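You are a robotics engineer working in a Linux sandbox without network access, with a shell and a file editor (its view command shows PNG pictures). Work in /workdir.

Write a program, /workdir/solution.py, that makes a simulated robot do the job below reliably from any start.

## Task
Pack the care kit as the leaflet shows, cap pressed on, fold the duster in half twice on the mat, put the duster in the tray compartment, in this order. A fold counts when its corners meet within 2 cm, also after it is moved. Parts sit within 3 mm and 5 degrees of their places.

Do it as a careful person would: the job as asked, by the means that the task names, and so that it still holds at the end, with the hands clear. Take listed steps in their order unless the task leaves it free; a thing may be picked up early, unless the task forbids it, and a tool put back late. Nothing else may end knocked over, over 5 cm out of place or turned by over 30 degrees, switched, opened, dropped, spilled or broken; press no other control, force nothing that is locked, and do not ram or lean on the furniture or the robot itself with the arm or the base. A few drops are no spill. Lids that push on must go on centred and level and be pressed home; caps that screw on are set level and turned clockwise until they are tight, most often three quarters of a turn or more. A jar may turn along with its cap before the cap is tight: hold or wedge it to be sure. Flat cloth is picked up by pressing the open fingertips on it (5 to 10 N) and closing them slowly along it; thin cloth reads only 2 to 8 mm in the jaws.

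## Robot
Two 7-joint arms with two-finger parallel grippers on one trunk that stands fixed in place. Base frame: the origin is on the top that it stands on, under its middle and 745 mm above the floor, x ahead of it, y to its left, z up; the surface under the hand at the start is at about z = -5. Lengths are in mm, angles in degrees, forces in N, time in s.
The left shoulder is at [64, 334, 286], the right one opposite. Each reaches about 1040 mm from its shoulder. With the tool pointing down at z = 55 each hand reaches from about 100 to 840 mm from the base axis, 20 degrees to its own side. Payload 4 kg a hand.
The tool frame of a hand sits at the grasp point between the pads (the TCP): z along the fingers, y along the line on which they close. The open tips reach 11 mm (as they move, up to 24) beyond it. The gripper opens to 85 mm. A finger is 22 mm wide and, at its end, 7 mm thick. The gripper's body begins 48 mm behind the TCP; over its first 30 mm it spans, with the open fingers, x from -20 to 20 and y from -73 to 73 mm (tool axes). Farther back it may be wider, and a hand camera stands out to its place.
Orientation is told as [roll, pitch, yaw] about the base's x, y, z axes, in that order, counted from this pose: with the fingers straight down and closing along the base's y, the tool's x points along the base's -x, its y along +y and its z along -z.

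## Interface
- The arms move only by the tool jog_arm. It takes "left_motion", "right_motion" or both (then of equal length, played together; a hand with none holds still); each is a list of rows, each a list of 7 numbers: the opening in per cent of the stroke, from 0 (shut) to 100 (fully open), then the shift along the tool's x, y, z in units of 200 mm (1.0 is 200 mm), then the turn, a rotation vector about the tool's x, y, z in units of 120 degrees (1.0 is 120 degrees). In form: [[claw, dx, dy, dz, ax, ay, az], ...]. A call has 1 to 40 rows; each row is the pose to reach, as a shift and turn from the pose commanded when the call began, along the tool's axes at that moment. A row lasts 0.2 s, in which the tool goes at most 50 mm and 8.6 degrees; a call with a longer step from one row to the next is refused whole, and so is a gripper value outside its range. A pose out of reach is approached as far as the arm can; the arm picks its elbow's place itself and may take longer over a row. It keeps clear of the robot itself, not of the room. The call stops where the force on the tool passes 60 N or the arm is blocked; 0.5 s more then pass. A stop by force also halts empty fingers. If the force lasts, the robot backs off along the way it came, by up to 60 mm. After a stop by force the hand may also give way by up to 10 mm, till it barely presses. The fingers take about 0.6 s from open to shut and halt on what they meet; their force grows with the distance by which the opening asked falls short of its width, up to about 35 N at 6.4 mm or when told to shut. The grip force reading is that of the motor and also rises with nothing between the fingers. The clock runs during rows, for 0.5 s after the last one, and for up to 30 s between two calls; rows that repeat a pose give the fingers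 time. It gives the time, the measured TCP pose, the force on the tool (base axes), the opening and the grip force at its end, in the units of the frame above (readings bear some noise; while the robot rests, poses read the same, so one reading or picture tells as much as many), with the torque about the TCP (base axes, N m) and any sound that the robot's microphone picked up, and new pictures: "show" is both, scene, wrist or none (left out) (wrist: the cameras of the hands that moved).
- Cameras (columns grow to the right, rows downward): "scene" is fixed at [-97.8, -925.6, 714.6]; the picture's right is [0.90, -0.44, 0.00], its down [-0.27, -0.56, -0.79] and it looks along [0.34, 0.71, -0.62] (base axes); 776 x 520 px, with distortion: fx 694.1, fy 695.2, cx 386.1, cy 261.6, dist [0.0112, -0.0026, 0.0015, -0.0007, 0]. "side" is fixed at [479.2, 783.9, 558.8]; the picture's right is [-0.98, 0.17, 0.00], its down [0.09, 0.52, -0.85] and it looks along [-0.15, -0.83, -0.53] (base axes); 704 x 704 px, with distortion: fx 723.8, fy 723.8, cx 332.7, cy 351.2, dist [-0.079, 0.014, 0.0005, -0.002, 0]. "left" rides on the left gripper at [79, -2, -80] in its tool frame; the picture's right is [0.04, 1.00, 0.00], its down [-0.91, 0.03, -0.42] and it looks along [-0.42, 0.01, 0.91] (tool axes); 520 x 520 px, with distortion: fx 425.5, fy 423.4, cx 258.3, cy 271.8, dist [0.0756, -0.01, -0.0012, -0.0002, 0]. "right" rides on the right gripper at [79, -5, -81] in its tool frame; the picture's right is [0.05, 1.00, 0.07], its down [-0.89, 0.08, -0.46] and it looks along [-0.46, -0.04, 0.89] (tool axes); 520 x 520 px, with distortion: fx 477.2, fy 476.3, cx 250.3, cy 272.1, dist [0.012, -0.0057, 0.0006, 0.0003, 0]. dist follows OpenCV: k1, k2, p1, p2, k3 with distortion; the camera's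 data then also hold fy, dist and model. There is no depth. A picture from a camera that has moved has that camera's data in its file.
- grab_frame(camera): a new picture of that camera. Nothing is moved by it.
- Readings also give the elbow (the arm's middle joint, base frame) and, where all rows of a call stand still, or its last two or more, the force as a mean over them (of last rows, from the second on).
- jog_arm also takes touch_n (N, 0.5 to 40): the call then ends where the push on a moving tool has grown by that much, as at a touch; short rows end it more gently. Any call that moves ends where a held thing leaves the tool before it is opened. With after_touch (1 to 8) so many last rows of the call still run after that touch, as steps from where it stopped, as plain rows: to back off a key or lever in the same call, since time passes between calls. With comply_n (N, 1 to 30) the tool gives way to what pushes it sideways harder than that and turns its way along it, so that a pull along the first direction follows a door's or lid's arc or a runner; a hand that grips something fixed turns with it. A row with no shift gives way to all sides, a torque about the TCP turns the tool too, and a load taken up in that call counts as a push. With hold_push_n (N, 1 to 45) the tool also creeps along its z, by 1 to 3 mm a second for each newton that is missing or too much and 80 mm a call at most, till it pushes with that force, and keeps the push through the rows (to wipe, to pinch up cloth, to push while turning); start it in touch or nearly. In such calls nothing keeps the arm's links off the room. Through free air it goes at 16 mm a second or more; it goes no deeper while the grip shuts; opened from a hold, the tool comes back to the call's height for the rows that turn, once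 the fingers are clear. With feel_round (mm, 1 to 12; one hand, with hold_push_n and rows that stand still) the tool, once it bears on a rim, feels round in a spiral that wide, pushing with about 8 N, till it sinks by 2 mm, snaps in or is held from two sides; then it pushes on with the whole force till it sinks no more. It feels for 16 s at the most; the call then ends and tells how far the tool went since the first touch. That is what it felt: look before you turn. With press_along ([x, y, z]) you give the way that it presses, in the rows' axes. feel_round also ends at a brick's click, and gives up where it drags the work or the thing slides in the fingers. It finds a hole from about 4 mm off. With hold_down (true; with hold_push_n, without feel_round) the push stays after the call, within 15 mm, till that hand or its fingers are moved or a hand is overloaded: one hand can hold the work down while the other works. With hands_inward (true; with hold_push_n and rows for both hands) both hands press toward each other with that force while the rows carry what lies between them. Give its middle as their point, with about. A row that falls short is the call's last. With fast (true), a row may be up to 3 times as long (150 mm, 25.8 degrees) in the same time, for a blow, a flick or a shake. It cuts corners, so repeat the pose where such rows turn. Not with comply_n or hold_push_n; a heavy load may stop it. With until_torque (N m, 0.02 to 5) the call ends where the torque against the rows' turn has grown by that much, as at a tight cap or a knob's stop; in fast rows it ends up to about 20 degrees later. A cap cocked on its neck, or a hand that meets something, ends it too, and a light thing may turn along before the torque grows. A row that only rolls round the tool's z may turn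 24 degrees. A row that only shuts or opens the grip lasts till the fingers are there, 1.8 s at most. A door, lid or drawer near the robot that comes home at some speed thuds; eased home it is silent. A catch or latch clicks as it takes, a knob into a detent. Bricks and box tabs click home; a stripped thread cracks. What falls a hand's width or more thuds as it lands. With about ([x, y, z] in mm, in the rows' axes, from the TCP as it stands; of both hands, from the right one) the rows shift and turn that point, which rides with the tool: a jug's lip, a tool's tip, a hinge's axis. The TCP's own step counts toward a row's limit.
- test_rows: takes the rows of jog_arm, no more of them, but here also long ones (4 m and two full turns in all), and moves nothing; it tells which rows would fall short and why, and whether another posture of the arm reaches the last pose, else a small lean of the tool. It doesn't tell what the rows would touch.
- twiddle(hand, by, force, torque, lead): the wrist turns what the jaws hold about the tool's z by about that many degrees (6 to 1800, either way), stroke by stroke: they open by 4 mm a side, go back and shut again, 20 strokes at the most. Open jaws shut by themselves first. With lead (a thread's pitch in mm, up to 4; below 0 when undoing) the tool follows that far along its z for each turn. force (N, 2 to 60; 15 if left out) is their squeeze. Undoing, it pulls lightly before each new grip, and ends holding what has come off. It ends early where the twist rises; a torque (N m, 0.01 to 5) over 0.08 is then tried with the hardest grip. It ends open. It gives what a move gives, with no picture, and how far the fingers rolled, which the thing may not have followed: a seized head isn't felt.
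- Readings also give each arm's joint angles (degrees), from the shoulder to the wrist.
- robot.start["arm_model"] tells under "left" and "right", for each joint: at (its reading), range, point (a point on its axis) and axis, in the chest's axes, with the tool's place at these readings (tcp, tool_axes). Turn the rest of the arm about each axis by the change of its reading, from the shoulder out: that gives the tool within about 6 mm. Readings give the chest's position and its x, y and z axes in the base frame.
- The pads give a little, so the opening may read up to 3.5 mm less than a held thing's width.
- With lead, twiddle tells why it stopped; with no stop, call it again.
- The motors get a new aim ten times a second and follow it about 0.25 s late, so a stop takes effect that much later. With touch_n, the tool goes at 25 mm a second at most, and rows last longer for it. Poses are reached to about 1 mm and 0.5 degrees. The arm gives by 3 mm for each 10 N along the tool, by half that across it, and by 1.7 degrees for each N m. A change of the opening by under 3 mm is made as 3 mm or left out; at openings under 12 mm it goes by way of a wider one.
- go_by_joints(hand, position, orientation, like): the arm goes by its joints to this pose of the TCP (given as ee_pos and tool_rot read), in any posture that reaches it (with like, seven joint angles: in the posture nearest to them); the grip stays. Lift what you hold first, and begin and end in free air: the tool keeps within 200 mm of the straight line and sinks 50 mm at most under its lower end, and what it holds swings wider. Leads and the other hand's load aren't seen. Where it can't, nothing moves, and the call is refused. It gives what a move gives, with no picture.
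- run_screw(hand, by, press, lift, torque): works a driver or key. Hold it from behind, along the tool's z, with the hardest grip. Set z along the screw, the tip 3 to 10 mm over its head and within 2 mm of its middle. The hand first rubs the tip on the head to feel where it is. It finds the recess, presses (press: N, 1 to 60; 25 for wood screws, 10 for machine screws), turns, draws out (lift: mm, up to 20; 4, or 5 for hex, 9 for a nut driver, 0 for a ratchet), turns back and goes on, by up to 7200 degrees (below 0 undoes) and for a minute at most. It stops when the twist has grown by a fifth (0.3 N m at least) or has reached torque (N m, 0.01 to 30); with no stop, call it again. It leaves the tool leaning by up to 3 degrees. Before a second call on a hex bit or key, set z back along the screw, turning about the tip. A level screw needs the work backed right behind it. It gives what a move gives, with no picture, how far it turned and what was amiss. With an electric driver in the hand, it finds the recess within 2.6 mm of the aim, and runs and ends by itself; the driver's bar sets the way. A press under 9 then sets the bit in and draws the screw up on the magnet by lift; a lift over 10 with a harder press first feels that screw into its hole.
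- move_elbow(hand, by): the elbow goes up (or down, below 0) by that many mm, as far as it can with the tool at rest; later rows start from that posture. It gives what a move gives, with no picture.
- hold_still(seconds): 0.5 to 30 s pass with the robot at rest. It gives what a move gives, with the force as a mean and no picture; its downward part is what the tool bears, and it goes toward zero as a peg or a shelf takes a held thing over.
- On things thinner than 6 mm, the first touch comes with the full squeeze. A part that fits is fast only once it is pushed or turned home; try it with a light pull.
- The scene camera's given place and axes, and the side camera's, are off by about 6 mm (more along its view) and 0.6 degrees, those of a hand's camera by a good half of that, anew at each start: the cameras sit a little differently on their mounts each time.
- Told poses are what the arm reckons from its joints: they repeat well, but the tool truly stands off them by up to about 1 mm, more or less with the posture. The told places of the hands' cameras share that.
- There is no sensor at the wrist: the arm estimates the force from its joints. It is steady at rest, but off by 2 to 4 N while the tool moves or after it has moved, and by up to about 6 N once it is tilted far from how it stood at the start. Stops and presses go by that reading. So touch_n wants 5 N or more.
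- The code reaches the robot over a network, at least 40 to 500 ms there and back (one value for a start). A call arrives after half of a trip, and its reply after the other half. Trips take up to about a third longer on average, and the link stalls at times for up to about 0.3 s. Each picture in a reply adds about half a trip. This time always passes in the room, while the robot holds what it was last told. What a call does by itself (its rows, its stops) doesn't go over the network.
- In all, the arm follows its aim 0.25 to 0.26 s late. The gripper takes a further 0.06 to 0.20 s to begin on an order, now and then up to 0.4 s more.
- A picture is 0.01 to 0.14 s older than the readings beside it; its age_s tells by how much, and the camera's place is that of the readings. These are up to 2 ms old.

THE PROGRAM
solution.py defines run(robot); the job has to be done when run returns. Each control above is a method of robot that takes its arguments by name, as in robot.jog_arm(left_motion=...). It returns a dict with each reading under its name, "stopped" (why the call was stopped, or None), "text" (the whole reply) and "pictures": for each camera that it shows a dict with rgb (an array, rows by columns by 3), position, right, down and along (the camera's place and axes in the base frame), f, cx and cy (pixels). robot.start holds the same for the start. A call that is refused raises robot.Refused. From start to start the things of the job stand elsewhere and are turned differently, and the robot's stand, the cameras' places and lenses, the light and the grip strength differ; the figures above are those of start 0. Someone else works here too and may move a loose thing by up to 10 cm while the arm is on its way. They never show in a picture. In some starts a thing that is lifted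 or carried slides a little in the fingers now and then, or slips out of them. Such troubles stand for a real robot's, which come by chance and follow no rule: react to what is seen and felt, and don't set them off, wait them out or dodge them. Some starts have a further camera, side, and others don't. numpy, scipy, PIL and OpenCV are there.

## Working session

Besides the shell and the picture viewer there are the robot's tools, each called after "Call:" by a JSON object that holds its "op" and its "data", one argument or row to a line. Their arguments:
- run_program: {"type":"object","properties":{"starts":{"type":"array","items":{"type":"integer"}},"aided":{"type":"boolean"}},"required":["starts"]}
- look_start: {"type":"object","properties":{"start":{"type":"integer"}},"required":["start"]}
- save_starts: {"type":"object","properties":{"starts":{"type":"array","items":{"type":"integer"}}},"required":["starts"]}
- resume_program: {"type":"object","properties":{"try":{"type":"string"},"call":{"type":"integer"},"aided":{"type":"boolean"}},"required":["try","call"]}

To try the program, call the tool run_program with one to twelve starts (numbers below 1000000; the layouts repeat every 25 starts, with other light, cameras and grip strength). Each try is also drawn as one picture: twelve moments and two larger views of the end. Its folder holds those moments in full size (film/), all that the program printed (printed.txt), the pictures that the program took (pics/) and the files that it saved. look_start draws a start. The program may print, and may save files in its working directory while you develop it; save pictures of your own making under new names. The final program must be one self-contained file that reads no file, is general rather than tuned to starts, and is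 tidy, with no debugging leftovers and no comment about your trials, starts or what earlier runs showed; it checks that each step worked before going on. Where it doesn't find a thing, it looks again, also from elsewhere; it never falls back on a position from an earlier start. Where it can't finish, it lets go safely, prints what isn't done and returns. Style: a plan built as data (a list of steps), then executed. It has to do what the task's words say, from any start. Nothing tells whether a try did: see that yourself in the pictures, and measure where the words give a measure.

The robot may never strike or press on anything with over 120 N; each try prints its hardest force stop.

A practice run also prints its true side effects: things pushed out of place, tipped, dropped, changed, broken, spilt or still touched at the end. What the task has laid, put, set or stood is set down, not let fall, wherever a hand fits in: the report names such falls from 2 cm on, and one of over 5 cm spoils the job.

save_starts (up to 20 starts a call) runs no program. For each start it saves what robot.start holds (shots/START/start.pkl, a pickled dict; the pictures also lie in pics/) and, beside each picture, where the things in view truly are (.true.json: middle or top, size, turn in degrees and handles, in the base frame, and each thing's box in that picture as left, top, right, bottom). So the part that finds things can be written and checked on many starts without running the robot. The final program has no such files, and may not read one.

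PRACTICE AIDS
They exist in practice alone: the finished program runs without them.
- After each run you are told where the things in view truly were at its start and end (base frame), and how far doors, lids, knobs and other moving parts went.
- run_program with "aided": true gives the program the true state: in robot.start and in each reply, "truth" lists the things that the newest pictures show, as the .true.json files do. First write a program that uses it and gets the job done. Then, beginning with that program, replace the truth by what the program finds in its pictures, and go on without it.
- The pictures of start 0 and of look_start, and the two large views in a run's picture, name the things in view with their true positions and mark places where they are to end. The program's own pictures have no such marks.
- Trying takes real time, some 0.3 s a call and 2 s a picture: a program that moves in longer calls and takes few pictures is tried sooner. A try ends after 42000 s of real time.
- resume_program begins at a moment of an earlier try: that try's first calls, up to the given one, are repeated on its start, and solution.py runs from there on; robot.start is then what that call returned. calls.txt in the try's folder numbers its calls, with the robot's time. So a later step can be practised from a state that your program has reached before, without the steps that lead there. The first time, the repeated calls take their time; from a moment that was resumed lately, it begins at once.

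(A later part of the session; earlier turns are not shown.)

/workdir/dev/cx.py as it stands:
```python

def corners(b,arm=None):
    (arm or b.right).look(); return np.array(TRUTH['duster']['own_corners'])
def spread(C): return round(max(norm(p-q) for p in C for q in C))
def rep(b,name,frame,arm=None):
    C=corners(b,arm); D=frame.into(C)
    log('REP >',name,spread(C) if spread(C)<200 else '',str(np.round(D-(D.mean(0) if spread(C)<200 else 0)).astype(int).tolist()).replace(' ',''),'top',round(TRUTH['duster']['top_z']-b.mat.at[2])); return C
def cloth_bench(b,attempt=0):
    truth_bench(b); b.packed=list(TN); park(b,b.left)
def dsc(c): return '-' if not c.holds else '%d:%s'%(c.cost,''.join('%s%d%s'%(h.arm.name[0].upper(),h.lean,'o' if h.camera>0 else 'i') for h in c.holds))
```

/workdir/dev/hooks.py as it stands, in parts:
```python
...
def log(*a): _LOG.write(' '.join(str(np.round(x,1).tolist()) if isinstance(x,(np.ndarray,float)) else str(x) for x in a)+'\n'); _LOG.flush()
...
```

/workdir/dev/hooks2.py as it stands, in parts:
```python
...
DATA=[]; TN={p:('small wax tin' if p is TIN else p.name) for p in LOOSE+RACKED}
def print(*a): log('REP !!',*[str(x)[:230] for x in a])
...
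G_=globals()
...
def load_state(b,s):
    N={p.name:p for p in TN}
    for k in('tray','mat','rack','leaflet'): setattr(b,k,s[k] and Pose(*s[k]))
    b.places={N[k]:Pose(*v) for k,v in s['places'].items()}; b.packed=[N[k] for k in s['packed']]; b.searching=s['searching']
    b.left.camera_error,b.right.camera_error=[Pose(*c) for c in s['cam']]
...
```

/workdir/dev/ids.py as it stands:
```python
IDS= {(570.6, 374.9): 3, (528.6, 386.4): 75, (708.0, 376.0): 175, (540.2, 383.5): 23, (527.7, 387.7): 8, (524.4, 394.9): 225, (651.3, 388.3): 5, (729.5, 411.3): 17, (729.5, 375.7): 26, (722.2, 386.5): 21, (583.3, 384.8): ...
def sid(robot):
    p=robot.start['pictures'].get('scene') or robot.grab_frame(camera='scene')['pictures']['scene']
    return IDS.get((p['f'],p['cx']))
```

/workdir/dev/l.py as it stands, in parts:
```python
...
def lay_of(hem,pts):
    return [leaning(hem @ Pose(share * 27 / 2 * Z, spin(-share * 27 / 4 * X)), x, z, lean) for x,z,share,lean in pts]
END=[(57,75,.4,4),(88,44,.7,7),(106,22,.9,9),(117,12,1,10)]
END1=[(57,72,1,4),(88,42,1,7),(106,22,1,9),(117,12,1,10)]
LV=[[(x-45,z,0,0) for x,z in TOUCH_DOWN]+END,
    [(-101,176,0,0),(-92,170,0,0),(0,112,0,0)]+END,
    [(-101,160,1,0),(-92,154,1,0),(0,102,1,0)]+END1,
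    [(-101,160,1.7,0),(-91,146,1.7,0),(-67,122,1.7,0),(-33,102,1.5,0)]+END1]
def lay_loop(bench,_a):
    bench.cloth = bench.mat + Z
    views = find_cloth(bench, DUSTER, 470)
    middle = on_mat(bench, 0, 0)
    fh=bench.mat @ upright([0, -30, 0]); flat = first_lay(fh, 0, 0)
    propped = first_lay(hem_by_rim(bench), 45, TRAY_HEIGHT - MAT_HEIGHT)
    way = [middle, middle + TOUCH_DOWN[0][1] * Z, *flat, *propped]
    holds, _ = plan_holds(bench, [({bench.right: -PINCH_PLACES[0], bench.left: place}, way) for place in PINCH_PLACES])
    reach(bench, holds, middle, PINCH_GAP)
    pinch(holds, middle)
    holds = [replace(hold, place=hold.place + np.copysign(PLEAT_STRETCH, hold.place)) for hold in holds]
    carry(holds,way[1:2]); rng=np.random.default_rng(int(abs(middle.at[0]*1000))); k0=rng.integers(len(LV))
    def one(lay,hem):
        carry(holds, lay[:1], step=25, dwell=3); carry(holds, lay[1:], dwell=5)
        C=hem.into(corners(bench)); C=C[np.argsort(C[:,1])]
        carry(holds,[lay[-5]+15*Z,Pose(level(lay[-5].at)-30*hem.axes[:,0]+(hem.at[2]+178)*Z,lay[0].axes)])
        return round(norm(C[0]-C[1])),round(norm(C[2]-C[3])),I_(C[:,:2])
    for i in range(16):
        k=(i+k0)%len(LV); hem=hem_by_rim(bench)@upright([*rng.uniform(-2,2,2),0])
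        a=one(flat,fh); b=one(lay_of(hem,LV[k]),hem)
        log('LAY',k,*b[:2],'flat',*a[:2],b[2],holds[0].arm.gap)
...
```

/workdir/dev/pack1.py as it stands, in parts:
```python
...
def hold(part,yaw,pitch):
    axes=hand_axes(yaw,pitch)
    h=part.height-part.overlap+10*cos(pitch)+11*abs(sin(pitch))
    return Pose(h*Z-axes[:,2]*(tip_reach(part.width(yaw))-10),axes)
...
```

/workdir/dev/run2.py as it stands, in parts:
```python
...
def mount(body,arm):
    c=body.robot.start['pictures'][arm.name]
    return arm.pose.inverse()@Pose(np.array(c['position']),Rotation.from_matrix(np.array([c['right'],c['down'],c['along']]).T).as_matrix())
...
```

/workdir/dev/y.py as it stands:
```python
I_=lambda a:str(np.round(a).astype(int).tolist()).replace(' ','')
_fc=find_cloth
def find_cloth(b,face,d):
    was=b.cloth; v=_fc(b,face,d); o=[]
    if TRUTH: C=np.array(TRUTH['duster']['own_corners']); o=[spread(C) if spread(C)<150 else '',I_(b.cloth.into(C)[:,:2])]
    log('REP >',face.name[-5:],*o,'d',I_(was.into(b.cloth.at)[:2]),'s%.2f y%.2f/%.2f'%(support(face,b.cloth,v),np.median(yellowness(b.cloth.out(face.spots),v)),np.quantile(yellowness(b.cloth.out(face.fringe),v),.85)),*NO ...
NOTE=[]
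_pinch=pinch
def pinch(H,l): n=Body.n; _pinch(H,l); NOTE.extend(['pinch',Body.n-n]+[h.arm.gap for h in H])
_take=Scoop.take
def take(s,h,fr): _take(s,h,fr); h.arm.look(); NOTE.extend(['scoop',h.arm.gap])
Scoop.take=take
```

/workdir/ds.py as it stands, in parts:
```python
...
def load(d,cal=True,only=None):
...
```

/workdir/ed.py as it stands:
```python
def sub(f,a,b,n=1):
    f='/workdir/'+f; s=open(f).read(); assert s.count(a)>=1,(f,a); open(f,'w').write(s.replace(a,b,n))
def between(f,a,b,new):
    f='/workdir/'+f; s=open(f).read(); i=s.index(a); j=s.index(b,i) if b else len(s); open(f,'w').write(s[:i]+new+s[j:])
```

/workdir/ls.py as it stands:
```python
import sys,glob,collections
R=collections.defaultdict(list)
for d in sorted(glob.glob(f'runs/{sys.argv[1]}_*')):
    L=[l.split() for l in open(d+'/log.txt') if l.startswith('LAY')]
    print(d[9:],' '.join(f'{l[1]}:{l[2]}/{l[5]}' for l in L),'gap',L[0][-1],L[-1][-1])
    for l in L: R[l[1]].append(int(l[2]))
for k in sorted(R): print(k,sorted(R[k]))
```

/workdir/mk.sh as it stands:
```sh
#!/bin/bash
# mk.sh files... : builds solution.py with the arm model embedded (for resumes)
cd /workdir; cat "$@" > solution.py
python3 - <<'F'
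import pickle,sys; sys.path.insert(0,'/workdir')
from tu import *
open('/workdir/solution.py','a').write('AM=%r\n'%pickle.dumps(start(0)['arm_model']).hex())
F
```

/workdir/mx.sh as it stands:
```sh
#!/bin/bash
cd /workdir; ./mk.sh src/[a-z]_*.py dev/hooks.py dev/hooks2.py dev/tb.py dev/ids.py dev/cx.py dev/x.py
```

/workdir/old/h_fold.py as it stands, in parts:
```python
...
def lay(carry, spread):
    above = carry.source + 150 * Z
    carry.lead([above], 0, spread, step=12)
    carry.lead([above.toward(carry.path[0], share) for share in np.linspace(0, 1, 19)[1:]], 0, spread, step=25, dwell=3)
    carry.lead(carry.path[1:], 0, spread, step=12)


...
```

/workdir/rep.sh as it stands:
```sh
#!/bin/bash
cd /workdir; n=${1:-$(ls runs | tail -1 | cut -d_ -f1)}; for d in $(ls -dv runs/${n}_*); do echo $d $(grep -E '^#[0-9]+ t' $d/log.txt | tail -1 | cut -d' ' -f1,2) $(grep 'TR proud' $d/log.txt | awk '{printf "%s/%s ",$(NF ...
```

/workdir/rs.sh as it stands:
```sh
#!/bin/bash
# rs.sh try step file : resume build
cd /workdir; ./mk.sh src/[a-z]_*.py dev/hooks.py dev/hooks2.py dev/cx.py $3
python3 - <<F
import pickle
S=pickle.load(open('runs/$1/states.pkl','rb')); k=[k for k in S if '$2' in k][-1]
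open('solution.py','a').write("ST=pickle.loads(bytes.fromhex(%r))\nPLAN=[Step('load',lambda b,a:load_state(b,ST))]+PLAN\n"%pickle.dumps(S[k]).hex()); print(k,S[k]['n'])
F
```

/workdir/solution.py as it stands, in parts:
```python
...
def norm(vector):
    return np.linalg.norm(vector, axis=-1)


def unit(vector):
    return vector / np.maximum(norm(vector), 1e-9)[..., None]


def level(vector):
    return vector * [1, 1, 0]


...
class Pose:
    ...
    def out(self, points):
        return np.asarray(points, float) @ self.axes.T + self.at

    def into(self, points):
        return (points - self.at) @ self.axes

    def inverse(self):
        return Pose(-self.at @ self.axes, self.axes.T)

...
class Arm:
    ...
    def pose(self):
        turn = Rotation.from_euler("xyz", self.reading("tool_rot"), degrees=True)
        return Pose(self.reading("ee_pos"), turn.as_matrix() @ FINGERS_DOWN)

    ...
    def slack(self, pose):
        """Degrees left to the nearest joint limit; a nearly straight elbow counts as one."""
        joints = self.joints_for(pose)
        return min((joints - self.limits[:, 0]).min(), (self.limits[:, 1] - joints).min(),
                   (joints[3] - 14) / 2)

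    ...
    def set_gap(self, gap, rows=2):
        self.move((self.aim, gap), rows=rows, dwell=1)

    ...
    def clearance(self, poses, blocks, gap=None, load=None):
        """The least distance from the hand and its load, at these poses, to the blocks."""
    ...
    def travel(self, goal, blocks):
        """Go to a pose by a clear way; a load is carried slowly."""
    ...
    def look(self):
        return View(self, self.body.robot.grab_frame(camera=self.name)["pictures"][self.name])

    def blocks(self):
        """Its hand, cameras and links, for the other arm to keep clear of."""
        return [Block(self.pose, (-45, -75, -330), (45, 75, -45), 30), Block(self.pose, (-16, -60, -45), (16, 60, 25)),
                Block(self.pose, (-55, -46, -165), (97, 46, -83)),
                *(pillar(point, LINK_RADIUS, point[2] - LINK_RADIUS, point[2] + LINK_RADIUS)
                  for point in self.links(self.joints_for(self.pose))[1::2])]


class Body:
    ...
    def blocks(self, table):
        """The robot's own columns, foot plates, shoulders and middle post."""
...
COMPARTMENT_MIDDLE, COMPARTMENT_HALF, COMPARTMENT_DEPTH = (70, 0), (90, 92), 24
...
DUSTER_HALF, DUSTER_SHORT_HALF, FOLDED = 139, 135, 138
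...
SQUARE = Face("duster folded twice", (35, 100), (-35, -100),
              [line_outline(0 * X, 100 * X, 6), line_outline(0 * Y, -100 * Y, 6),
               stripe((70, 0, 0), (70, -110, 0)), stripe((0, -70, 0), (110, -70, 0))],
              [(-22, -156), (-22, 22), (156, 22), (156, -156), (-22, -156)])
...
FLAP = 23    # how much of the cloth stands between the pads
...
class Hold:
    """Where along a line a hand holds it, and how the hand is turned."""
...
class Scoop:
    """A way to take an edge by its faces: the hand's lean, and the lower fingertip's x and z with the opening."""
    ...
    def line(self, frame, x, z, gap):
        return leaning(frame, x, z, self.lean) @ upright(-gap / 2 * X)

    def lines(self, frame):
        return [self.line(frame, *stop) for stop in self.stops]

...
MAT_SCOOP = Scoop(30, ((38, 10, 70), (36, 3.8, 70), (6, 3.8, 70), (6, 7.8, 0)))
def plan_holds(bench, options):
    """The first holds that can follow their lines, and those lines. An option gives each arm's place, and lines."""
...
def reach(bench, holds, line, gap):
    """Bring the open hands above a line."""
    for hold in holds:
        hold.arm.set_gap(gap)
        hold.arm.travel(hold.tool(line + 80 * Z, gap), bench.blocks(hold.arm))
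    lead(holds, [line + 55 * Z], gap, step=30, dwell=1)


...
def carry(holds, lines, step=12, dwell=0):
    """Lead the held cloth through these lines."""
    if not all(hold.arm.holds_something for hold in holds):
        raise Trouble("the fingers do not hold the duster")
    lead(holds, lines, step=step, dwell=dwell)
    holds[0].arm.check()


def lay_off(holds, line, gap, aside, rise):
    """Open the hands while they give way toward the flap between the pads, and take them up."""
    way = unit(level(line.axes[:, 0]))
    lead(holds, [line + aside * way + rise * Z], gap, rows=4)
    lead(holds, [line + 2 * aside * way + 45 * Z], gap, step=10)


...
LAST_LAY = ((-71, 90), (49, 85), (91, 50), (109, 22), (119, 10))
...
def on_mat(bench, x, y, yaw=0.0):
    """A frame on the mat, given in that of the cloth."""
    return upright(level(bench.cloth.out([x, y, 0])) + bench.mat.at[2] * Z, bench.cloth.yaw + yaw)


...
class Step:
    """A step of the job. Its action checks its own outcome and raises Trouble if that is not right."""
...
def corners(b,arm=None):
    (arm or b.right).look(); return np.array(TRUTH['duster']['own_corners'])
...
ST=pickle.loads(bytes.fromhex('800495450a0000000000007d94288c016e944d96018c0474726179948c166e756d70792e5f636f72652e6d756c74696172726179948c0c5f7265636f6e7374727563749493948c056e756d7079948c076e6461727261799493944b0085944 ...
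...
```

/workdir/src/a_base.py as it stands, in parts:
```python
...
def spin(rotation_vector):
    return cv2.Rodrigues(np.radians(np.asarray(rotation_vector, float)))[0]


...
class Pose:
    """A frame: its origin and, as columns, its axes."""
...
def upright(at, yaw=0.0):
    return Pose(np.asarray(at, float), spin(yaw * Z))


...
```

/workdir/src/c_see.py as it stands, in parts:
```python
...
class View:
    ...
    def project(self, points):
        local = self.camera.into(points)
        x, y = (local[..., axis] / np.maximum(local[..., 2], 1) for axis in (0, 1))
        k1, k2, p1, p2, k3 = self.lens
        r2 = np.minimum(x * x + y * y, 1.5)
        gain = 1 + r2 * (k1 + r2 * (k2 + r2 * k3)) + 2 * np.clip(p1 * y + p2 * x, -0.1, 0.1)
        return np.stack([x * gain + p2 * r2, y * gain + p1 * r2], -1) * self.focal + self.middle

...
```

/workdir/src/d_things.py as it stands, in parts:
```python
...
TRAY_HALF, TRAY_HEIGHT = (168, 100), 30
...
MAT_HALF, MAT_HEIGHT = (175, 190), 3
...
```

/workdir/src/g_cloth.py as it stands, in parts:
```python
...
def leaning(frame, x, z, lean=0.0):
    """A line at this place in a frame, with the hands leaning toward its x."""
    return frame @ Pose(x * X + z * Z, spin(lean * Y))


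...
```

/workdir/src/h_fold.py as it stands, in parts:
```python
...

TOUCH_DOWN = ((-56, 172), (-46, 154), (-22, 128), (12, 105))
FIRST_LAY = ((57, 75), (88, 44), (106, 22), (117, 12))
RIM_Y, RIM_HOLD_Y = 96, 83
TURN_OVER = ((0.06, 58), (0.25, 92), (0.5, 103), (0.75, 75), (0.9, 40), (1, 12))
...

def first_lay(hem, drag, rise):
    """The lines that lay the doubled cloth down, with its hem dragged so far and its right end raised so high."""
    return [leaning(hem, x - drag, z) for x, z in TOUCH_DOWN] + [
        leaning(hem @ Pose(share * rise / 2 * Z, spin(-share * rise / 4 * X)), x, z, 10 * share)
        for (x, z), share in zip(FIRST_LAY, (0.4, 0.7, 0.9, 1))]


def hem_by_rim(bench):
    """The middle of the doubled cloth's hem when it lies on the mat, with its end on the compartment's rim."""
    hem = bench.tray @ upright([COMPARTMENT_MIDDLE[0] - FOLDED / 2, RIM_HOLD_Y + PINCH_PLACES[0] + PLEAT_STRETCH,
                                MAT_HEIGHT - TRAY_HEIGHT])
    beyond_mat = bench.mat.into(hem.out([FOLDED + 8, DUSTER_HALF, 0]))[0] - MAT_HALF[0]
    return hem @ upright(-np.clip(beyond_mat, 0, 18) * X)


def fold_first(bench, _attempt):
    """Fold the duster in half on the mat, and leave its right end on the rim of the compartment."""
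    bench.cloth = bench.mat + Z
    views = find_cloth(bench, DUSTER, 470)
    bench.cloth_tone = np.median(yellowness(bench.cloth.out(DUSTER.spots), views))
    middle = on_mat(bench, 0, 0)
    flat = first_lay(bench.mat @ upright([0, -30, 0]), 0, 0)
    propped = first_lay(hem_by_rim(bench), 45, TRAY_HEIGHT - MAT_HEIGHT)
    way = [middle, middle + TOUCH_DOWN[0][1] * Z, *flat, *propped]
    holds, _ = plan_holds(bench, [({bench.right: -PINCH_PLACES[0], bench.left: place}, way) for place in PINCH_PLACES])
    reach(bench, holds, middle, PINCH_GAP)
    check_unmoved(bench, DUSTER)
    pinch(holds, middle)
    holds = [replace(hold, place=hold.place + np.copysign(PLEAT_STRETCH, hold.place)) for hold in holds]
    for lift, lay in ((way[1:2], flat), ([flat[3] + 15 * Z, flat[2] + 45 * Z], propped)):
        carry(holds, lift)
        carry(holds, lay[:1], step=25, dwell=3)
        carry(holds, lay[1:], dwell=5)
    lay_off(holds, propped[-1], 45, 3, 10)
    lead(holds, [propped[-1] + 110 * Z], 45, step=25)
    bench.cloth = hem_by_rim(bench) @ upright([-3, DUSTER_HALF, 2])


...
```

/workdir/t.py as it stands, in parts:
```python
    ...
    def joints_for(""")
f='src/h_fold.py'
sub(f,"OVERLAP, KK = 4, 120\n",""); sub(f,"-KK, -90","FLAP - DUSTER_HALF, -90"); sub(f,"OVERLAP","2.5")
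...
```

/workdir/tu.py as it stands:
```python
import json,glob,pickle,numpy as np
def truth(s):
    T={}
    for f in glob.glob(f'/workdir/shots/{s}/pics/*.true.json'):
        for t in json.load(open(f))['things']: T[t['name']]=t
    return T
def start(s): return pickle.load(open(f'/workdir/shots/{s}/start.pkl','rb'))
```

```bash
cd /workdir && python3 - <<'E'
from ed import *
f='src/h_fold.py'
sub(f,'''TOUCH_DOWN = ((-56, 172), (-46, 154), (-22, 128), (12, 105))
FIRST_LAY = ((57, 75), (88, 44), (106, 22), (117, 12))
''','''FIRST_LAY = ((-90, 173), (-82, 168), (0, 112), (57, 75), (88, 44), (106, 22), (117, 12))
''')
between(f,'def first_lay(','def hem_by_rim','''def first_lay(hem, rise):
    """The lines that lay the doubled cloth down with its hem trailing, and with its right end raised so high."""
    return [leaning(hem @ Pose(share * rise / 2 * Z, spin(-share * rise / 4 * X)), x, z, 10 * share)
            for (x, z), share in zip(FIRST_LAY, (0, 0, 0, 0.4, 0.7, 0.9, 1))]


''')
sub(f,'''    flat = first_lay(bench.mat @ upright([0, -30, 0]), 0, 0)
    propped = first_lay(hem_by_rim(bench), 45, TRAY_HEIGHT - MAT_HEIGHT)
    way = [middle, middle + TOUCH_DOWN[0][1] * Z, *flat, *propped]
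''','''    flat = first_lay(bench.mat @ upright([25, -30, 0]), 0)
    propped = first_lay(hem_by_rim(bench), TRAY_HEIGHT - MAT_HEIGHT)
    way = [middle, middle + FIRST_LAY[0][1] * Z, *flat, *propped]
''')
sub(f,'[flat[3] + 15 * Z, flat[2] + 45 * Z]','[flat[3] + 10 * Z, flat[2] + 61 * Z]')
E
sed -n 48,82p src/h_fold.py; grep -n "MAT_HALF =\|MAT_HALF," src/*.py | head -3; cat dry.py
```

```text
def on_mat(bench, x, y, yaw=0.0):
    """A frame on the mat, given in that of the cloth."""
    return upright(level(bench.cloth.out([x, y, 0])) + bench.mat.at[2] * Z, bench.cloth.yaw + yaw)


def first_lay(hem, rise):
    """The lines that lay the doubled cloth down with its hem trailing, and with its right end raised so high."""
    return [leaning(hem @ Pose(share * rise / 2 * Z, spin(-share * rise / 4 * X)), x, z, 10 * share)
            for (x, z), share in zip(FIRST_LAY, (0, 0, 0, 0.4, 0.7, 0.9, 1))]


def hem_by_rim(bench):
    """The middle of the doubled cloth's hem when it lies on the mat, with its end on the compartment's rim."""
    hem = bench.tray @ upright([COMPARTMENT_MIDDLE[0] - FOLDED / 2, RIM_HOLD_Y + PINCH_PLACES[0] + PLEAT_STRETCH,
                                MAT_HEIGHT - TRAY_HEIGHT])
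    beyond_mat = bench.mat.into(hem.out([FOLDED + 8, DUSTER_HALF, 0]))[0] - MAT_HALF[0]
    return hem @ upright(-np.clip(beyond_mat, 0, 18) * X)


def fold_first(bench, _attempt):
    """Fold the duster in half on the mat, and leave its right end on the rim of the compartment."""
    bench.cloth = bench.mat + Z
    views = find_cloth(bench, DUSTER, 470)
    bench.cloth_tone = np.median(yellowness(bench.cloth.out(DUSTER.spots), views))
    middle = on_mat(bench, 0, 0)
    flat = first_lay(bench.mat @ upright([25, -30, 0]), 0)
    propped = first_lay(hem_by_rim(bench), TRAY_HEIGHT - MAT_HEIGHT)
    way = [middle, middle + FIRST_LAY[0][1] * Z, *flat, *propped]
    holds, _ = plan_holds(bench, [({bench.right: -PINCH_PLACES[0], bench.left: place}, way) for place in PINCH_PLACES])
    reach(bench, holds, middle, PINCH_GAP)
    check_unmoved(bench, DUSTER)
    pinch(holds, middle)
    holds = [replace(hold, place=hold.place + np.copysign(PLEAT_STRETCH, hold.place)) for hold in holds]
    for lift, lay in ((way[1:2], flat), ([flat[3] + 10 * Z, flat[2] + 61 * Z], propped)):
src/d_things.py:77:MAT_HALF, MAT_HEIGHT = (175, 190), 3
src/d_things.py:78:MAT = Flat(rectangle_outline(0, 0, *MAT_HALF, 12))
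# dry run of solution.py with a fake robot (no physics, start pictures only)
import sys,os,traceback; sys.path.insert(0,'/workdir'); os.makedirs('/tmp/dry',exist_ok=True); os.chdir('/tmp/dry')
import tu
for n in eval(sys.argv[1]):
    G={'DRY':1}; exec(compile(open('/workdir/solution.py').read(),'solution.py','exec'),G); np=G['np']; Rotation=G['Rotation']; arms={}
    oi=G['Arm'].__init__
    def ni(s,body,name): arms[name]=s; oi(s,body,name)
    G['Arm'].__init__=ni
    class FR:
        class Refused(Exception): pass
        def __init__(s): s.start=tu.start(n); s.start['truth']=list(tu.truth(n).values()); s.r={k:v for k,v in s.start.items() if k!='pictures'}; s.r.update(stopped=None,text=''); s.worst=99
        def grab_frame(s,camera): return s.start
        def setp(s,h,p):
            s.r[h+'_ee_pos']=p.at; s.r[h+'_tool_rot']=Rotation.from_matrix(p.axes@G['FINGERS_DOWN']).as_euler('xyz',degrees=True); s.r[h+'_joint angles']=arms[h].joints_for(p); s.worst=min(s.worst,arms[h].slack(p)); arms[h].slack(p)<0 and print(h,p.at.round(),arms[h].joints_for(p).round(),[f.name for f in traceback.extract_stack()][-7:-3])
        def go_by_joints(s,hand,position,orientation,like): s.setp(hand,G['Pose'](np.array(position),Rotation.from_euler('xyz',orientation,degrees=True).as_matrix()@G['FINGERS_DOWN'])); return s.r
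        def jog_arm(s,**k):
            for h in arms:
                if h+'_motion' in k: s.setp(h,arms[h].aim); s.r[h+'_finger_gap']=max(3,arms[h].aim_gap)
            return s.r
    r=FR(); G['run'](r); L=open('log.txt').read()
    print(n,'slack %.1f'%r.worst,[l[:150] for l in L.split('\n') if '!!' in l],L[L.index('CRASH'):][-500:] if 'CRASH' in L else '')
```

```bash
cd /workdir && sed -i 's/^VARS=.*/VARS={}/' dev/x.py && cat > dd.py <<'E'
import re
s=open('/workdir/dry.py').read().replace("print(n,'slack","print(n,re.findall(r'pinch.*, (\\d+)|\\((\\d+),',L)[:1],'slack")
exec(s)
E
./mx.sh; python3 dd.py 'range(25)' 2>/dev/null | tr '\n' ';'
```

```text
0 [('3', '')] slack 2.9 [] ;1 [('3', '')] slack 8.4 [] ;2 [] slack 4.5 ['REP !! fold the duster in half: the duster is out of reach', 'REP !! Not done: fold the duster in half; check the first fold; fold the duster in half again; check the second fold; put the duster in the compartmen'] ;3 [('3', '')] slack 0.1 [] ;4 [] slack 11.8 ['REP !! fold the duster in half: the duster is out of reach', 'REP !! Not done: fold the duster in half; check the first fold; fold the duster in half again; check the second fold; put the duster in the compartmen'] ;5 [('3', '')] slack 0.9 [] ;6 [('3', '')] slack 11.8 [] ;7 [('3', '')] slack 4.8 [] ;8 [('3', '')] slack 4.8 [] ;9 [('3', '')] slack 2.2 [] ;10 [('3', '')] slack 5.2 [] ;11 [('3', '')] slack 7.6 [] ;12 [('3', '')] slack 10.0 [] ;13 [('3', '')] slack 3.9 [] ;14 [('3', '')] slack 6.2 [] ;15 [('3', '')] slack 4.6 [] ;16 [('3', '')] slack 11.8 [] ;17 [('3', '')] slack 5.8 [] ;18 [('3', '')] slack 0.0 [] ;19 [('3', '')] slack 4.1 [] ;20 [('3', '')] slack 5.8 [] ;21 [('3', '')] slack 11.8 [] ;22 [('3', '')] slack 1.6 [] ;23 [('3', '')] slack 6.2 [] ;24 [('3', '')] slack 3.8 [] ;
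```

```bash
cd /workdir && python3 - <<'E'
from ed import *
f='src/h_fold.py'
sub(f,'''FIRST_LAY = ((-90, 173), (-82, 168), (0, 112), (57, 75), (88, 44), (106, 22), (117, 12))
''','''DOWN_TO_MAT = ((-56, 172), (-46, 154), (-22, 128), (12, 105))
DOWN_TO_RIM = ((-90, 173), (-82, 168))
FIRST_LAY = ((57, 75), (88, 44), (106, 22), (117, 12))
''')
between(f,'def first_lay(','def hem_by_rim','''def first_lay(hem, descent, rise):
    """The lines that lay the doubled cloth down with its hem trailing, and with its right end raised so high."""
    return [leaning(hem, x, z) for x, z in descent] + [
        leaning(hem @ Pose(share * rise / 2 * Z, spin(-share * rise / 4 * X)), x, z, 10 * share)
        for (x, z), share in zip(FIRST_LAY, (0.4, 0.7, 0.9, 1))]


''')
sub(f,'''    flat = first_lay(bench.mat @ upright([25, -30, 0]), 0)
    propped = first_lay(hem_by_rim(bench), TRAY_HEIGHT - MAT_HEIGHT)
    way = [middle, middle + FIRST_LAY[0][1] * Z, *flat, *propped]
''','''    flat = first_lay(bench.mat @ upright(-30 * Y), DOWN_TO_MAT, 0)
    propped = first_lay(hem_by_rim(bench), DOWN_TO_RIM, TRAY_HEIGHT - MAT_HEIGHT)
    way = [middle, middle + DOWN_TO_MAT[0][1] * Z, *flat, *propped]
''')
sub(f,'[flat[3] + 10 * Z, flat[2] + 61 * Z]','[flat[3] + 15 * Z, flat[2] + 45 * Z]')
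f='dev/l.py'
sub(f,'(x-45,z,0,0) for x,z in TOUCH_DOWN','(x-45,z,0,0) for x,z in DOWN_TO_MAT')
sub(f,'[(-101,176,0,0),(-92,170,0,0),(0,112,0,0)]+END','[(x,z,0,0) for x,z in DOWN_TO_RIM]+END')
sub(f,'first_lay(fh, 0, 0)','first_lay(fh, DOWN_TO_MAT, 0)'); sub(f,'hem_by_rim(bench), 45,','hem_by_rim(bench), DOWN_TO_RIM,')
sub(f,'carry(holds,[lay[-5]+15*Z,Pose(level(lay[-5].at)-30*hem.axes[:,0]+(hem.at[2]+178)*Z,lay[0].axes)])','carry(holds,[leaning(hem,12,120),leaning(hem,-22,173)])')
between(f,'    for i in range(16)',None,'''    for i in range(20):
        k=int(i<14); hem=hem_by_rim(bench)@upright([*rng.uniform(-4,4,2),0])
        if i%3==0: a=one(flat,fh)
        b=one(lay_of(hem,LV[k]),hem)
        log('LAY',k,*b[:2],'flat',*a[:2],b[2],holds[0].arm.gap)
PLAN=PLAN[:3]+[s for s in PLAN if 'brush' in s.name]+[Step('loop',lay_loop,(),1)]
''')
E
./mx.sh; python3 dry.py 'range(25)' 2>/dev/null | tr '\n' ';'; ./mk.sh src/[a-z]_*.py dev/hooks.py dev/hooks2.py dev/cx.py dev/l.py; python3 -c "import ast;ast.parse(open('solution.py').read())"
```

```text
0 slack 2.9 [] ;1 slack 8.4 [] ;2 slack 4.5 [] ;3 slack 0.1 [] ;4 slack 1.9 [] ;5 slack 0.9 [] ;6 slack 11.8 [] ;7 slack 4.8 [] ;8 slack 4.8 [] ;9 slack 2.2 [] ;10 slack 5.2 [] ;11 slack 7.6 [] ;12 slack 8.9 [] ;13 slack 3.9 [] ;14 slack 6.2 [] ;15 slack 4.6 [] ;16 slack 11.8 [] ;17 slack 5.8 [] ;18 slack 0.0 [] ;19 slack 4.1 [] ;20 slack 5.8 [] ;21 slack 11.8 [] ;22 slack 1.6 [] ;23 slack 6.2 [] ;24 slack 3.8 [] ;
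```

Call:
{"op": "run_program", "data": {
  "starts": [27,43,34,4],
  "aided": true
}}

```text
start 27: the program ran to its end; ended at 296 s after 162 calls; force stops 0; side effects: none; picture: runs/058_start27/film.png
truly, at the start (base frame, mm): small wax tin middle [345.0, -414.0, 9.0], turned 54.0 degrees; cork block middle [473.0, -327.0, 12.0], turned -104.0 degrees; oil bottle middle [171.0, -362.0, 37.0], turned 139.0 degrees; wax brush middle [299.0, -345.0, 44.0], turned -90.0 degrees; beech wax stick middle [349.0, -345.0, 29.0], turned -90.0 degrees; walnut wax stick middle [249.0, -345.0, 29.0], turned -90.0 degrees; white wax stick middle [399.0, -345.0, 29.0], turned -90.0 degrees; bottle cap middle [255.0, -433.0, 4.0], turned -122.0 degrees; duster middle [385.0, 226.0, 0.0], its own corners [[237.0, 350.0, -1.0], [257.0, 80.0, -1.0], [534.0, 101.0, -1.0], [513.0, 371.0, -1.0]], 99% lying open; mat top [374.0, 205.0, -2.0], turned -90.0 degrees; tray compartment top [446.0, -110.0, 1.0], turned -92.0 degrees; leaflet middle [660.0, 20.0, 128.0], turned -91.0 degrees; wooden tray middle [376.0, -107.0, 10.0], turned -92.0 degrees
truly, at the end (base frame, mm): small wax tin middle [312.0, -44.0, 25.0], turned 148.0 degrees; cork block middle [473.0, -327.0, 12.0], turned -104.0 degrees; oil bottle middle [171.0, -362.0, 37.0], turned 139.0 degrees; wax brush middle [250.0, -32.0, 46.0], turned -41.0 degrees; beech wax stick middle [349.0, -345.0, 29.0], turned -90.0 degrees; walnut wax stick middle [249.0, -345.0, 29.0], turned -90.0 degrees; white wax stick middle [399.0, -345.0, 29.0], turned -90.0 degrees; bottle cap middle [255.0, -433.0, 4.0], turned -122.0 degrees; duster middle [385.0, 226.0, 0.0], its own corners [[237.0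, 350.0, -1.0], [257.0, 80.0, -1.0], [534.0, 101.0, -1.0], [513.0, 371.0, -1.0]], 99% lying open; mat top [374.0, 205.0, -2.0], turned -90.0 degrees; tray compartment top [446.0, -110.0, 1.0], turned -92.0 degrees; leaflet middle [660.0, 20.0, 128.0], turned -91.0 degrees

start 43: the program ran to its end; ended at 347 s after 180 calls; force stops 0; side effects: none; picture: runs/058_start43/film.png
truly, at the start (base frame, mm): small wax tin middle [519.0, -257.0, 7.0], turned -101.0 degrees; cork block middle [212.0, -293.0, 10.0], turned 66.0 degrees; oil bottle middle [359.0, -273.0, 35.0], turned 131.0 degrees; wax brush middle [185.0, -344.0, 42.0], turned -88.0 degrees; beech wax stick middle [335.0, -340.0, 27.0], turned -88.0 degrees; walnut wax stick middle [235.0, -343.0, 27.0], turned -88.0 degrees; white wax stick middle [285.0, -341.0, 27.0], turned -88.0 degrees; bottle cap middle [392.0, -396.0, 2.0], turned 71.0 degrees; duster middle [309.0, 195.0, -3.0], its own corners [[151.0, 307.0, -3.0], [192.0, 40.0, -3.0], [466.0, 82.0, -3.0], [425.0, 350.0, -3.0]], 99% lying open; mat top [294.0, 209.0, -4.0], turned -88.0 degrees; tray compartment top [376.0, -119.0, -1.0], turned -95.0 degrees; leaflet middle [594.0, 13.0, 126.0], turned -88.0 degrees; wooden tray middle [306.0, -113.0, 8.0], turned -95.0 degrees
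truly, at the end (base frame, mm): small wax tin middle [246.0, -47.0, 23.0], turned 15.0 degrees; cork block middle [212.0, -293.0, 10.0], turned 66.0 degrees; oil bottle middle [359.0, -273.0, 35.0], turned 131.0 degrees; wax brush middle [182.0, -33.0, 44.0], turned -14.0 degrees; beech wax stick middle [335.0, -340.0, 27.0], turned -88.0 degrees; walnut wax stick middle [235.0, -343.0, 27.0], turned -88.0 degrees; white wax stick middle [285.0, -341.0, 27.0], turned -88.0 degrees; bottle cap middle [392.0, -396.0, 2.0], turned 71.0 degrees; duster middle [309.0, 195.0, -3.0], its own corners [[151.0, 307.0, -3.0], [192.0, 40.0, -3.0], [466.0, 82.0, -3.0], [425.0, 350.0, -3.0]], 99% lying open; mat top [294.0, 209.0, -4.0], turned -88.0 degrees; tray compartment top [376.0, -118.0, -1.0], turned -95.0 degrees; leaflet middle [594.0, 13.0, 126.0], turned -88.0 degrees

start 34: the program ran to its end; ended at 357 s after 164 calls; force stops 0; side effects: none; picture: runs/058_start34/film.png
truly, at the start (base frame, mm): small wax tin middle [484.0, -245.0, 5.0], turned 139.0 degrees; cork block middle [506.0, -357.0, 8.0], turned 81.0 degrees; oil bottle middle [183.0, -347.0, 33.0], turned -44.0 degrees; wax brush middle [437.0, -322.0, 40.0], turned -83.0 degrees; beech wax stick middle [337.0, -334.0, 25.0], turned -83.0 degrees; walnut wax stick middle [288.0, -340.0, 25.0], turned -83.0 degrees; white wax stick middle [387.0, -328.0, 25.0], turned -83.0 degrees; bottle cap middle [122.0, -196.0, 0.0], turned -53.0 degrees; duster middle [348.0, 238.0, -5.0], its own corners [[173.0, 320.0, -5.0], [261.0, 65.0, -5.0], [524.0, 155.0, -5.0], [435.0, 411.0, -5.0]], 99% lying open; mat top [347.0, 221.0, -6.0], turned -83.0 degrees; tray compartment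 top [458.0, -97.0, -3.0], turned -78.0 degrees; leaflet middle [663.0, 52.0, 124.0], turned -83.0 degrees; wooden tray middle [389.0, -112.0, 6.0], turned -78.0 degrees
truly, at the end (base frame, mm): small wax tin middle [312.0, -68.0, 21.0], turned 110.0 degrees; cork block middle [506.0, -357.0, 8.0], turned 81.0 degrees; oil bottle middle [183.0, -347.0, 33.0], turned -44.0 degrees; wax brush middle [247.0, -73.0, 42.0], turned -28.0 degrees; beech wax stick middle [337.0, -334.0, 25.0], turned -83.0 degrees; walnut wax stick middle [288.0, -340.0, 25.0], turned -83.0 degrees; white wax stick middle [387.0, -328.0, 25.0], turned -83.0 degrees; bottle cap middle [122.0, -196.0, 0.0], turned -53.0 degrees; duster middle [348.0, 238.0, -5.0], its own corners [[173.0, 320.0, -5.0], [261.0, 65.0, -5.0], [524.0, 155.0, -5.0], [435.0, 411.0, -5.0]], 99% lying open; mat top [347.0, 221.0, -6.0], turned -83.0 degrees; tray compartment top [457.0, -97.0, -3.0], turned -78.0 degrees

start 4: the program ran to its end; ended at 341 s after 175 calls; force stops 0; side effects: none; picture: runs/058_start4/film.png
truly, at the start (base frame, mm): small wax tin middle [421.0, -529.0, 5.0], turned 125.0 degrees; cork block middle [170.0, -346.0, 8.0], turned 2.0 degrees; oil bottle middle [520.0, -362.0, 33.0], turned 131.0 degrees; wax brush middle [351.0, -398.0, 40.0], turned -86.0 degrees; beech wax stick middle [401.0, -395.0, 25.0], turned -86.0 degrees; walnut wax stick middle [301.0, -402.0, 25.0], turned -86.0 degrees; white wax stick middle [251.0, -405.0, 25.0], turned -86.0 degrees; bottle cap middle [361.0, -294.0, -1.0], turned -158.0 degrees; duster middle [326.0, 177.0, -5.0], its own corners [[166.0, 286.0, -6.0], [212.0, 20.0, -6.0], [486.0, 67.0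, -6.0], [439.0, 334.0, -6.0]], 99% lying open; mat top [338.0, 152.0, -6.0], turned -86.0 degrees; tray compartment top [425.0, -162.0, -3.0], turned -86.0 degrees; wooden tray middle [355.0, -167.0, 6.0], turned -86.0 degrees; leaflet middle [636.0, -44.0, 123.0], turned -88.0 degrees
truly, at the end (base frame, mm): small wax tin middle [285.0, -112.0, 21.0], turned -162.0 degrees; cork block middle [170.0, -346.0, 8.0], turned 2.0 degrees; oil bottle middle [520.0, -362.0, 33.0], turned 131.0 degrees; wax brush middle [220.0, -108.0, 42.0], turned -18.0 degrees; beech wax stick middle [401.0, -395.0, 25.0], turned -86.0 degrees; walnut wax stick middle [301.0, -402.0, 25.0], turned -86.0 degrees; white wax stick middle [251.0, -405.0, 25.0], turned -86.0 degrees; bottle cap middle [361.0, -294.0, -1.0], turned -158.0 degrees; duster middle [326.0, 177.0, -5.0], its own corners [[166.0, 286.0, -6.0], [212.0, 20.0, -6.0], [486.0, 67.0, -6.0], [439.0, 334.0, -6.0]], 99% lying open; mat top [338.0, 152.0, -6.0], turned -86.0 degrees; tray compartment top [424.0, -162.0, -3.0], turned -86.0 degrees; leaflet middle [636.0, -44.0, 123.0], turned -88.0 degrees
```

```bash
cd /workdir && python3 ls.py 058
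```

```text
Traceback (most recent call last):
  File "/workdir/ls.py", line 5, in <module>
    print(d[9:],' '.join(f'{l[1]}:{l[2]}/{l[5]}' for l in L),'gap',L[0][-1],L[-1][-1])
                                                                   ~^^^
IndexError: list index out of range
```

```bash
cd /workdir && ./rep.sh 058; grep -n "def park" -A22 src/*.py
```

```text
runs/058_start4 #174 t340.6 0.9/0.0 1.4/0.0
CRASH Traceback (most recent call last):
Error: name 'TOUCH_DOWN' is not defined
  File "solution.py", line 1724, in carry_out
  File "solution.py", line 1836, in lay_loop
runs/058_start27 #161 t295.4 0.4/0.0 0.3/0.0
CRASH Traceback (most recent call last):
Error: name 'TOUCH_DOWN' is not defined
  File "solution.py", line 1724, in carry_out
  File "solution.py", line 1836, in lay_loop
runs/058_start34 #163 t356.3 0.5/0.0 0.7/0.0
CRASH Traceback (most recent call last):
Error: name 'TOUCH_DOWN' is not defined
  File "solution.py", line 1724, in carry_out
  File "solution.py", line 1836, in lay_loop
runs/058_start43 #179 t346.4 0.6/0.0 0.8/0.0
CRASH Traceback (most recent call last):
Error: name 'TOUCH_DOWN' is not defined
  File "solution.py", line 1724, in carry_out
  File "solution.py", line 1836, in lay_loop
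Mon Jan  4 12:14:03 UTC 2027
src/e_bench.py:254:def park(bench, arm):
src/e_bench.py-255-    """Put a hand out of the way, high up by its own shoulder: on the outer side once that is known to be free."""
src/e_bench.py-256-    blocks = bench.blocks(arm)
src/e_bench.py-257-    for azimuth in np.sign(arm.shoulder[1]) * np.array([-20] if bench.leaflet is None else [70, 110, 30, -20]):
src/e_bench.py-258-        pose = Pose(arm.shoulder + spin(azimuth * Z) @ X * 150 + 165 * Z, hand_axes(azimuth + 180))
src/e_bench.py-259-        if arm.clearance([pose], blocks) > 45:
src/e_bench.py-260-            break
src/e_bench.py-261-    arm.travel(pose, blocks)
src/e_bench.py-262-
src/e_bench.py-263-
```

```bash
cd /workdir && cat > lint.py <<'E'
import dis,builtins,ast,sys,re
src=open('/workdir/solution.py').read(); top=compile(src,'s','exec')
def walk(c):
    yield c
    for k in c.co_consts:
        if hasattr(k,'co_code'): yield from walk(k)
stored={i.argval for i in dis.get_instructions(top) if i.opname in('STORE_NAME','STORE_GLOBAL')}
used=set()
for c in walk(top):
    loc={i.argval for i in dis.get_instructions(c) if i.opname=='STORE_NAME'}
    for i in dis.get_instructions(c):
        if i.opname in('LOAD_GLOBAL','LOAD_NAME'):
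            used.add(i.argval)
            if i.argval not in stored|loc and not hasattr(builtins,i.argval) and i.argval not in('__annotations__','UM','V'): print('undefined',i.argval,c.co_name)
if len(sys.argv)>1:
    print('unused',stored-used)
    for n in ast.walk(ast.parse(src)):
        if isinstance(n,ast.FunctionDef):
            if len(re.findall(r'\b'+n.name+r'\b',src))<2 and not n.name.startswith('__'): print('unused def',n.name)
            names=[x.id for x in ast.walk(n) if isinstance(x,ast.Name) and isinstance(x.ctx,ast.Load)]
            for a in [a.arg for a in n.args.args]+[x.id for x in ast.walk(n) if isinstance(x,ast.Name) and isinstance(x.ctx,ast.Store)]:
                if a not in names and not a.startswith('_') and a!='self': print('unused local',n.name,a)
    print('long',[i+1 for i,l in enumerate(src.split('\n')) if len(l)>120])
E
echo 'python3 /workdir/lint.py' >> mk.sh
cat > dev/r3.py <<'E'
I_=lambda a:str(np.round(a).astype(int).tolist()).replace(' ','')
def exp(b,a):
    holds=[Hold(b.right,-116,90),Hold(b.left,116,90)]; b.left.aim_gap=b.right.aim_gap=0; rng=np.random.default_rng(1)
    fh=b.mat @ upright(-30 * Y); flat=first_lay(fh,DOWN_TO_MAT,0)
    lift=lambda hem:carry(holds,[leaning(hem,12,120),leaning(hem,-22,173)])
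    def one(lay,hem):
        carry(holds, lay[:1], step=25, dwell=3); carry(holds, lay[1:], dwell=5)
        C=hem.into(corners(b)); C=C[np.argsort(C[:,1])]; lift(hem)
        return round(norm(C[0]-C[1])),round(norm(C[2]-C[3])),I_(C[:,:2])
    lift(fh); a=(0,0)
    for i in range(44):
        k=int(i<32); hem=hem_by_rim(b)@upright([rng.uniform(-18,4) if k else rng.uniform(-3,3),rng.uniform(-3,3),0])
        if i%4==3: a=one(flat,fh)
        r=one(first_lay(hem,DOWN_TO_RIM if k else [(x-45,z) for x,z in DOWN_TO_MAT],27),hem)
        log('LAY',k,*r[:2],'flat',*a[:2],r[2],holds[0].arm.gap)
PLAN=[Step('exp',exp,(),1)]
E
./rs.sh 054_start27 'fold the duster in half' dev/r3.py
```

```text
undefined truth_bench cloth_bench
fold the duster in half again 406
```

Call:
{"op": "resume_program", "data": {
  "try": "054_start27",
  "call": 392,
  "aided": true
}}

```text
start 27: the program ran to its end; ended at 1449 s after 223 calls; force stops 0; side effects: ck duster is still touched; picture: runs/059_start27/film.png
truly, at the start (base frame, mm): small wax tin middle [345.0, -414.0, 9.0], turned 54.0 degrees; cork block middle [473.0, -327.0, 12.0], turned -104.0 degrees; oil bottle middle [171.0, -362.0, 37.0], turned 139.0 degrees; wax brush middle [299.0, -345.0, 44.0], turned -90.0 degrees; beech wax stick middle [349.0, -345.0, 29.0], turned -90.0 degrees; walnut wax stick middle [249.0, -345.0, 29.0], turned -90.0 degrees; white wax stick middle [399.0, -345.0, 29.0], turned -90.0 degrees; bottle cap middle [255.0, -433.0, 4.0], turned -122.0 degrees; duster middle [385.0, 226.0, 0.0], its own corners [[237.0, 350.0, -1.0], [257.0, 80.0, -1.0], [534.0, 101.0, -1.0], [513.0, 371.0, -1.0]], 99% lying open; mat top [374.0, 205.0, -2.0], turned -90.0 degrees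; tray compartment top [446.0, -110.0, 1.0], turned -92.0 degrees; leaflet middle [660.0, 20.0, 128.0], turned -91.0 degrees; wooden tray middle [376.0, -107.0, 10.0], turned -92.0 degrees
truly, at the end (base frame, mm): small wax tin middle [313.0, -43.0, 25.0], turned 149.0 degrees; cork block middle [320.0, -107.0, 24.0], turned -92.0 degrees; oil bottle middle [314.0, -170.0, 43.0], turned -153.0 degrees; wax brush middle [249.0, -33.0, 46.0], turned -32.0 degrees; beech wax stick middle [247.0, -78.0, 31.0], turned -33.0 degrees; walnut wax stick middle [246.0, -124.0, 31.0], turned -42.0 degrees; white wax stick middle [243.0, -170.0, 31.0], turned -52.0 degrees; bottle cap middle [314.0, -170.0, 82.0], turned -64.0 degrees; duster middle [362.0, 91.0, 108.0], its own corners [[359.0, 232.0, 46.0], [354.0, -45.0, 50.0], [367.0, -50.0, 50.0], [367.0, 227.0, 45.0]], 11% lying open; mat top [374.0, 205.0, -2.0], turned -90.0 degrees; tray compartment top [446.0, -109.0, 1.0], turned -92.0 degrees; wooden tray middle [376.0, -106.0, 10.0], turned -92.0 degrees; leaflet middle [660.0, 20.0, 128.0], turned -91.0 degrees
```

```bash
cd /workdir && ./rep.sh; python3 ls.py 059
```

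```text
runs/059_start27 #223 t1449.3
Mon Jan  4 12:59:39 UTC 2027
start27 1:4/0 1:5/0 1:7/0 1:6/5 1:8/5 1:6/5 1:5/5 1:7/6 1:6/6 1:6/6 1:7/6 1:6/5 1:6/5 1:9/5 1:6/5 1:7/5 1:7/5 1:7/5 1:6/5 1:7/6 1:6/6 1:10/6 1:10/6 1:8/6 1:8/6 1:7/6 1:8/6 1:9/6 1:8/6 1:11/6 1:10/6 1:8/6 0:8/6 0:7/6 0:6/6 0:8/7 0:9/7 0:8/7 0:8/7 0:8/6 0:8/6 0:8/6 0:7/6 0:7/7 gap 2.2 2.2
0 [6, 7, 7, 7, 8, 8, 8, 8, 8, 8, 8, 9]
1 [4, 5, 5, 6, 6, 6, 6, 6, 6, 6, 6, 6, 7, 7, 7, 7, 7, 7, 7, 7, 8, 8, 8, 8, 8, 8, 9, 9, 10, 10, 10, 11]
```

```bash
cd /workdir && cat > rs2.sh <<'E'
#!/bin/bash
# rs2.sh 'try try ..' step file : resume build for several tries
cd /workdir; ./mk.sh src/[a-z]_*.py dev/hooks.py dev/hooks2.py dev/cx.py dev/y.py $3
python3 - <<F
import pickle
L=[]
for t in '$1'.split():
    S=pickle.load(open('runs/%s/states.pkl'%t,'rb')); L.append(S['$2']); print(t,L[-1]['n'])
open('solution.py','a').write("ST=pickle.loads(bytes.fromhex(%r))\nPLAN=[Step('load',lambda b,a:load_state(b,min(ST,key=lambda s:norm(s['tcp']-b.right.pose.at))))]+PLAN\n"%pickle.dumps(L).hex())
F
E
chmod +x rs2.sh; sed -i '/^def cloth_bench/,+1d;/^def dsc/d' dev/cx.py
cat > dev/r4.py <<'E'
def side_view(b,frame,at,target):
    a=b.left; c=frame.out(at); d=unit(frame.out(target)-c); best=[]
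    for roll in range(0,360,15):
        x=spin(roll*d)@unit(np.cross(d,Z)); p=Pose(c,np.c_[x,np.cross(d,x),d])@a.mount.inverse()
        cl=a.clearance([p],b.blocks(a),0); best.append((min(a.slack(p),cl-15,10)+min(0,-frame.into(p.at)[0]-40)/20,roll,p))
    s,roll,p=max(best,key=lambda e:e[0]); log('REP > side',s,roll); a.set_gap(0); a.travel(p,b.blocks(a)); G_['ROLL']=roll
def snap(b,frame,name):
    v=b.left.look(); d=DATA[-1]; d['tag']='snap '+name; g=np.stack(np.meshgrid(np.linspace(-70,50,480),[-67.],np.linspace(55,-15,280),indexing='ij'),-1)[:,0].transpose(1,0,2)
    d['grid']=v.project(frame.out(g.reshape(-1,3)))[0 if isinstance(v.project(frame.at[None]),tuple) else slice(None)].reshape(280,480,-1)[...,:2].astype(np.float32)
def exp(bench,a):
    bench.cloth = hem_by_rim(bench) @ upright([-3, DUSTER_HALF, 5]); bench.cloth_tone=0.95
    find_cloth(bench,SQUARE,330)
    crease = on_mat(bench, FOLDED / 2, FLAP - DUSTER_HALF, -90)
    end = bench.tray @ upright([COMPARTMENT_MIDDLE[0], FOLDED / 2 - 2, -COMPARTMENT_DEPTH], -90)
    way = [leaning(crease, -20, 70)] + [leaning(end, x, z, max(0, x / 8)) for x, z in LAST_LAY]
    (hold,), lines = plan_holds(bench, [({bench.right: 0}, MAT_SCOOP.lines(crease) + way)])
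    reach(bench, [hold], lines[0], MAT_SCOOP.stops[0][2])
    side_view(bench,crease,(-10,-235,65),(0,-67,12))
    S=Scoop(30,STOPS)
    for k in range(1,len(S.stops)):
        Scoop(30,S.stops[k-1:k+1]).take(hold,crease); snap(bench,crease,'%s g%.1f'%(S.stops[k],hold.arm.gap))
    carry([hold],[leaning(crease,0,25,22)]); snap(bench,crease,'up')
    carry([hold], way); lay_off([hold], way[-1], hold.arm.gap + 10, 5, 3)
    bench.cloth = end @ upright([0, -FOLDED / 2, 5], 90); find_cloth(bench,SQUARE,330)
STOPS=((38,10,70),(36,3.8,70),(14,3.8,70),(6,3.8,70),(6,6,32),(6,6.8,18),(6,7.8,0))
PLAN=[Step('exp',exp,(),1)]
E
grep -n "def project" -A10 src/c_see.py; ./rs2.sh '054_start35 054_start34 054_start39' 'check the second fold' dev/r4.py
cat > sn.py <<'E'
import sys,pickle,cv2,numpy as np,glob
ims=[]
for r in sys.argv[1:]:
  for d in pickle.load(open(glob.glob(f'runs/{r}*')[0]+'/data.pkl','rb')):
    if 'grid' in d:
        im=cv2.remap(np.ascontiguousarray(cv2.imdecode(d['pic']['rgb'],1)[...,::-1]),d['grid'],None,cv2.INTER_CUBIC)
        for x in range(-60,50,10): cv2.line(im,((x+70)*4,217),((x+70)*4,223+6*(x==0)),(255,255,255))
        cv2.putText(im,d['tag'][5:],(3,270),0,.5,(255,255,255),1); ims.append(im)
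ims+=[0*ims[0]]*(-len(ims)%3)
cv2.imwrite('v/m.png',np.vstack([np.hstack(ims[i:i+3]) for i in range(0,len(ims),3)]))
E
```

```text
51:    def project(self, points):
52-        local = self.camera.into(points)
53-        x, y = (local[..., axis] / np.maximum(local[..., 2], 1) for axis in (0, 1))
54-        k1, k2, p1, p2, k3 = self.lens
55-        r2 = np.minimum(x * x + y * y, 1.5)
56-        gain = 1 + r2 * (k1 + r2 * (k2 + r2 * k3)) + 2 * np.clip(p1 * y + p2 * x, -0.1, 0.1)
57-        return np.stack([x * gain + p2 * r2, y * gain + p1 * r2], -1) * self.focal + self.middle
58-
59-    def sees(self, points, blocks=()):
60-        """Which points are in the picture and hidden neither by the fingers nor by the blocks."""
61-        seen = sample(self.free, self.project(points)) > 0.99
054_start35 451
054_start34 456
054_start39 444
```

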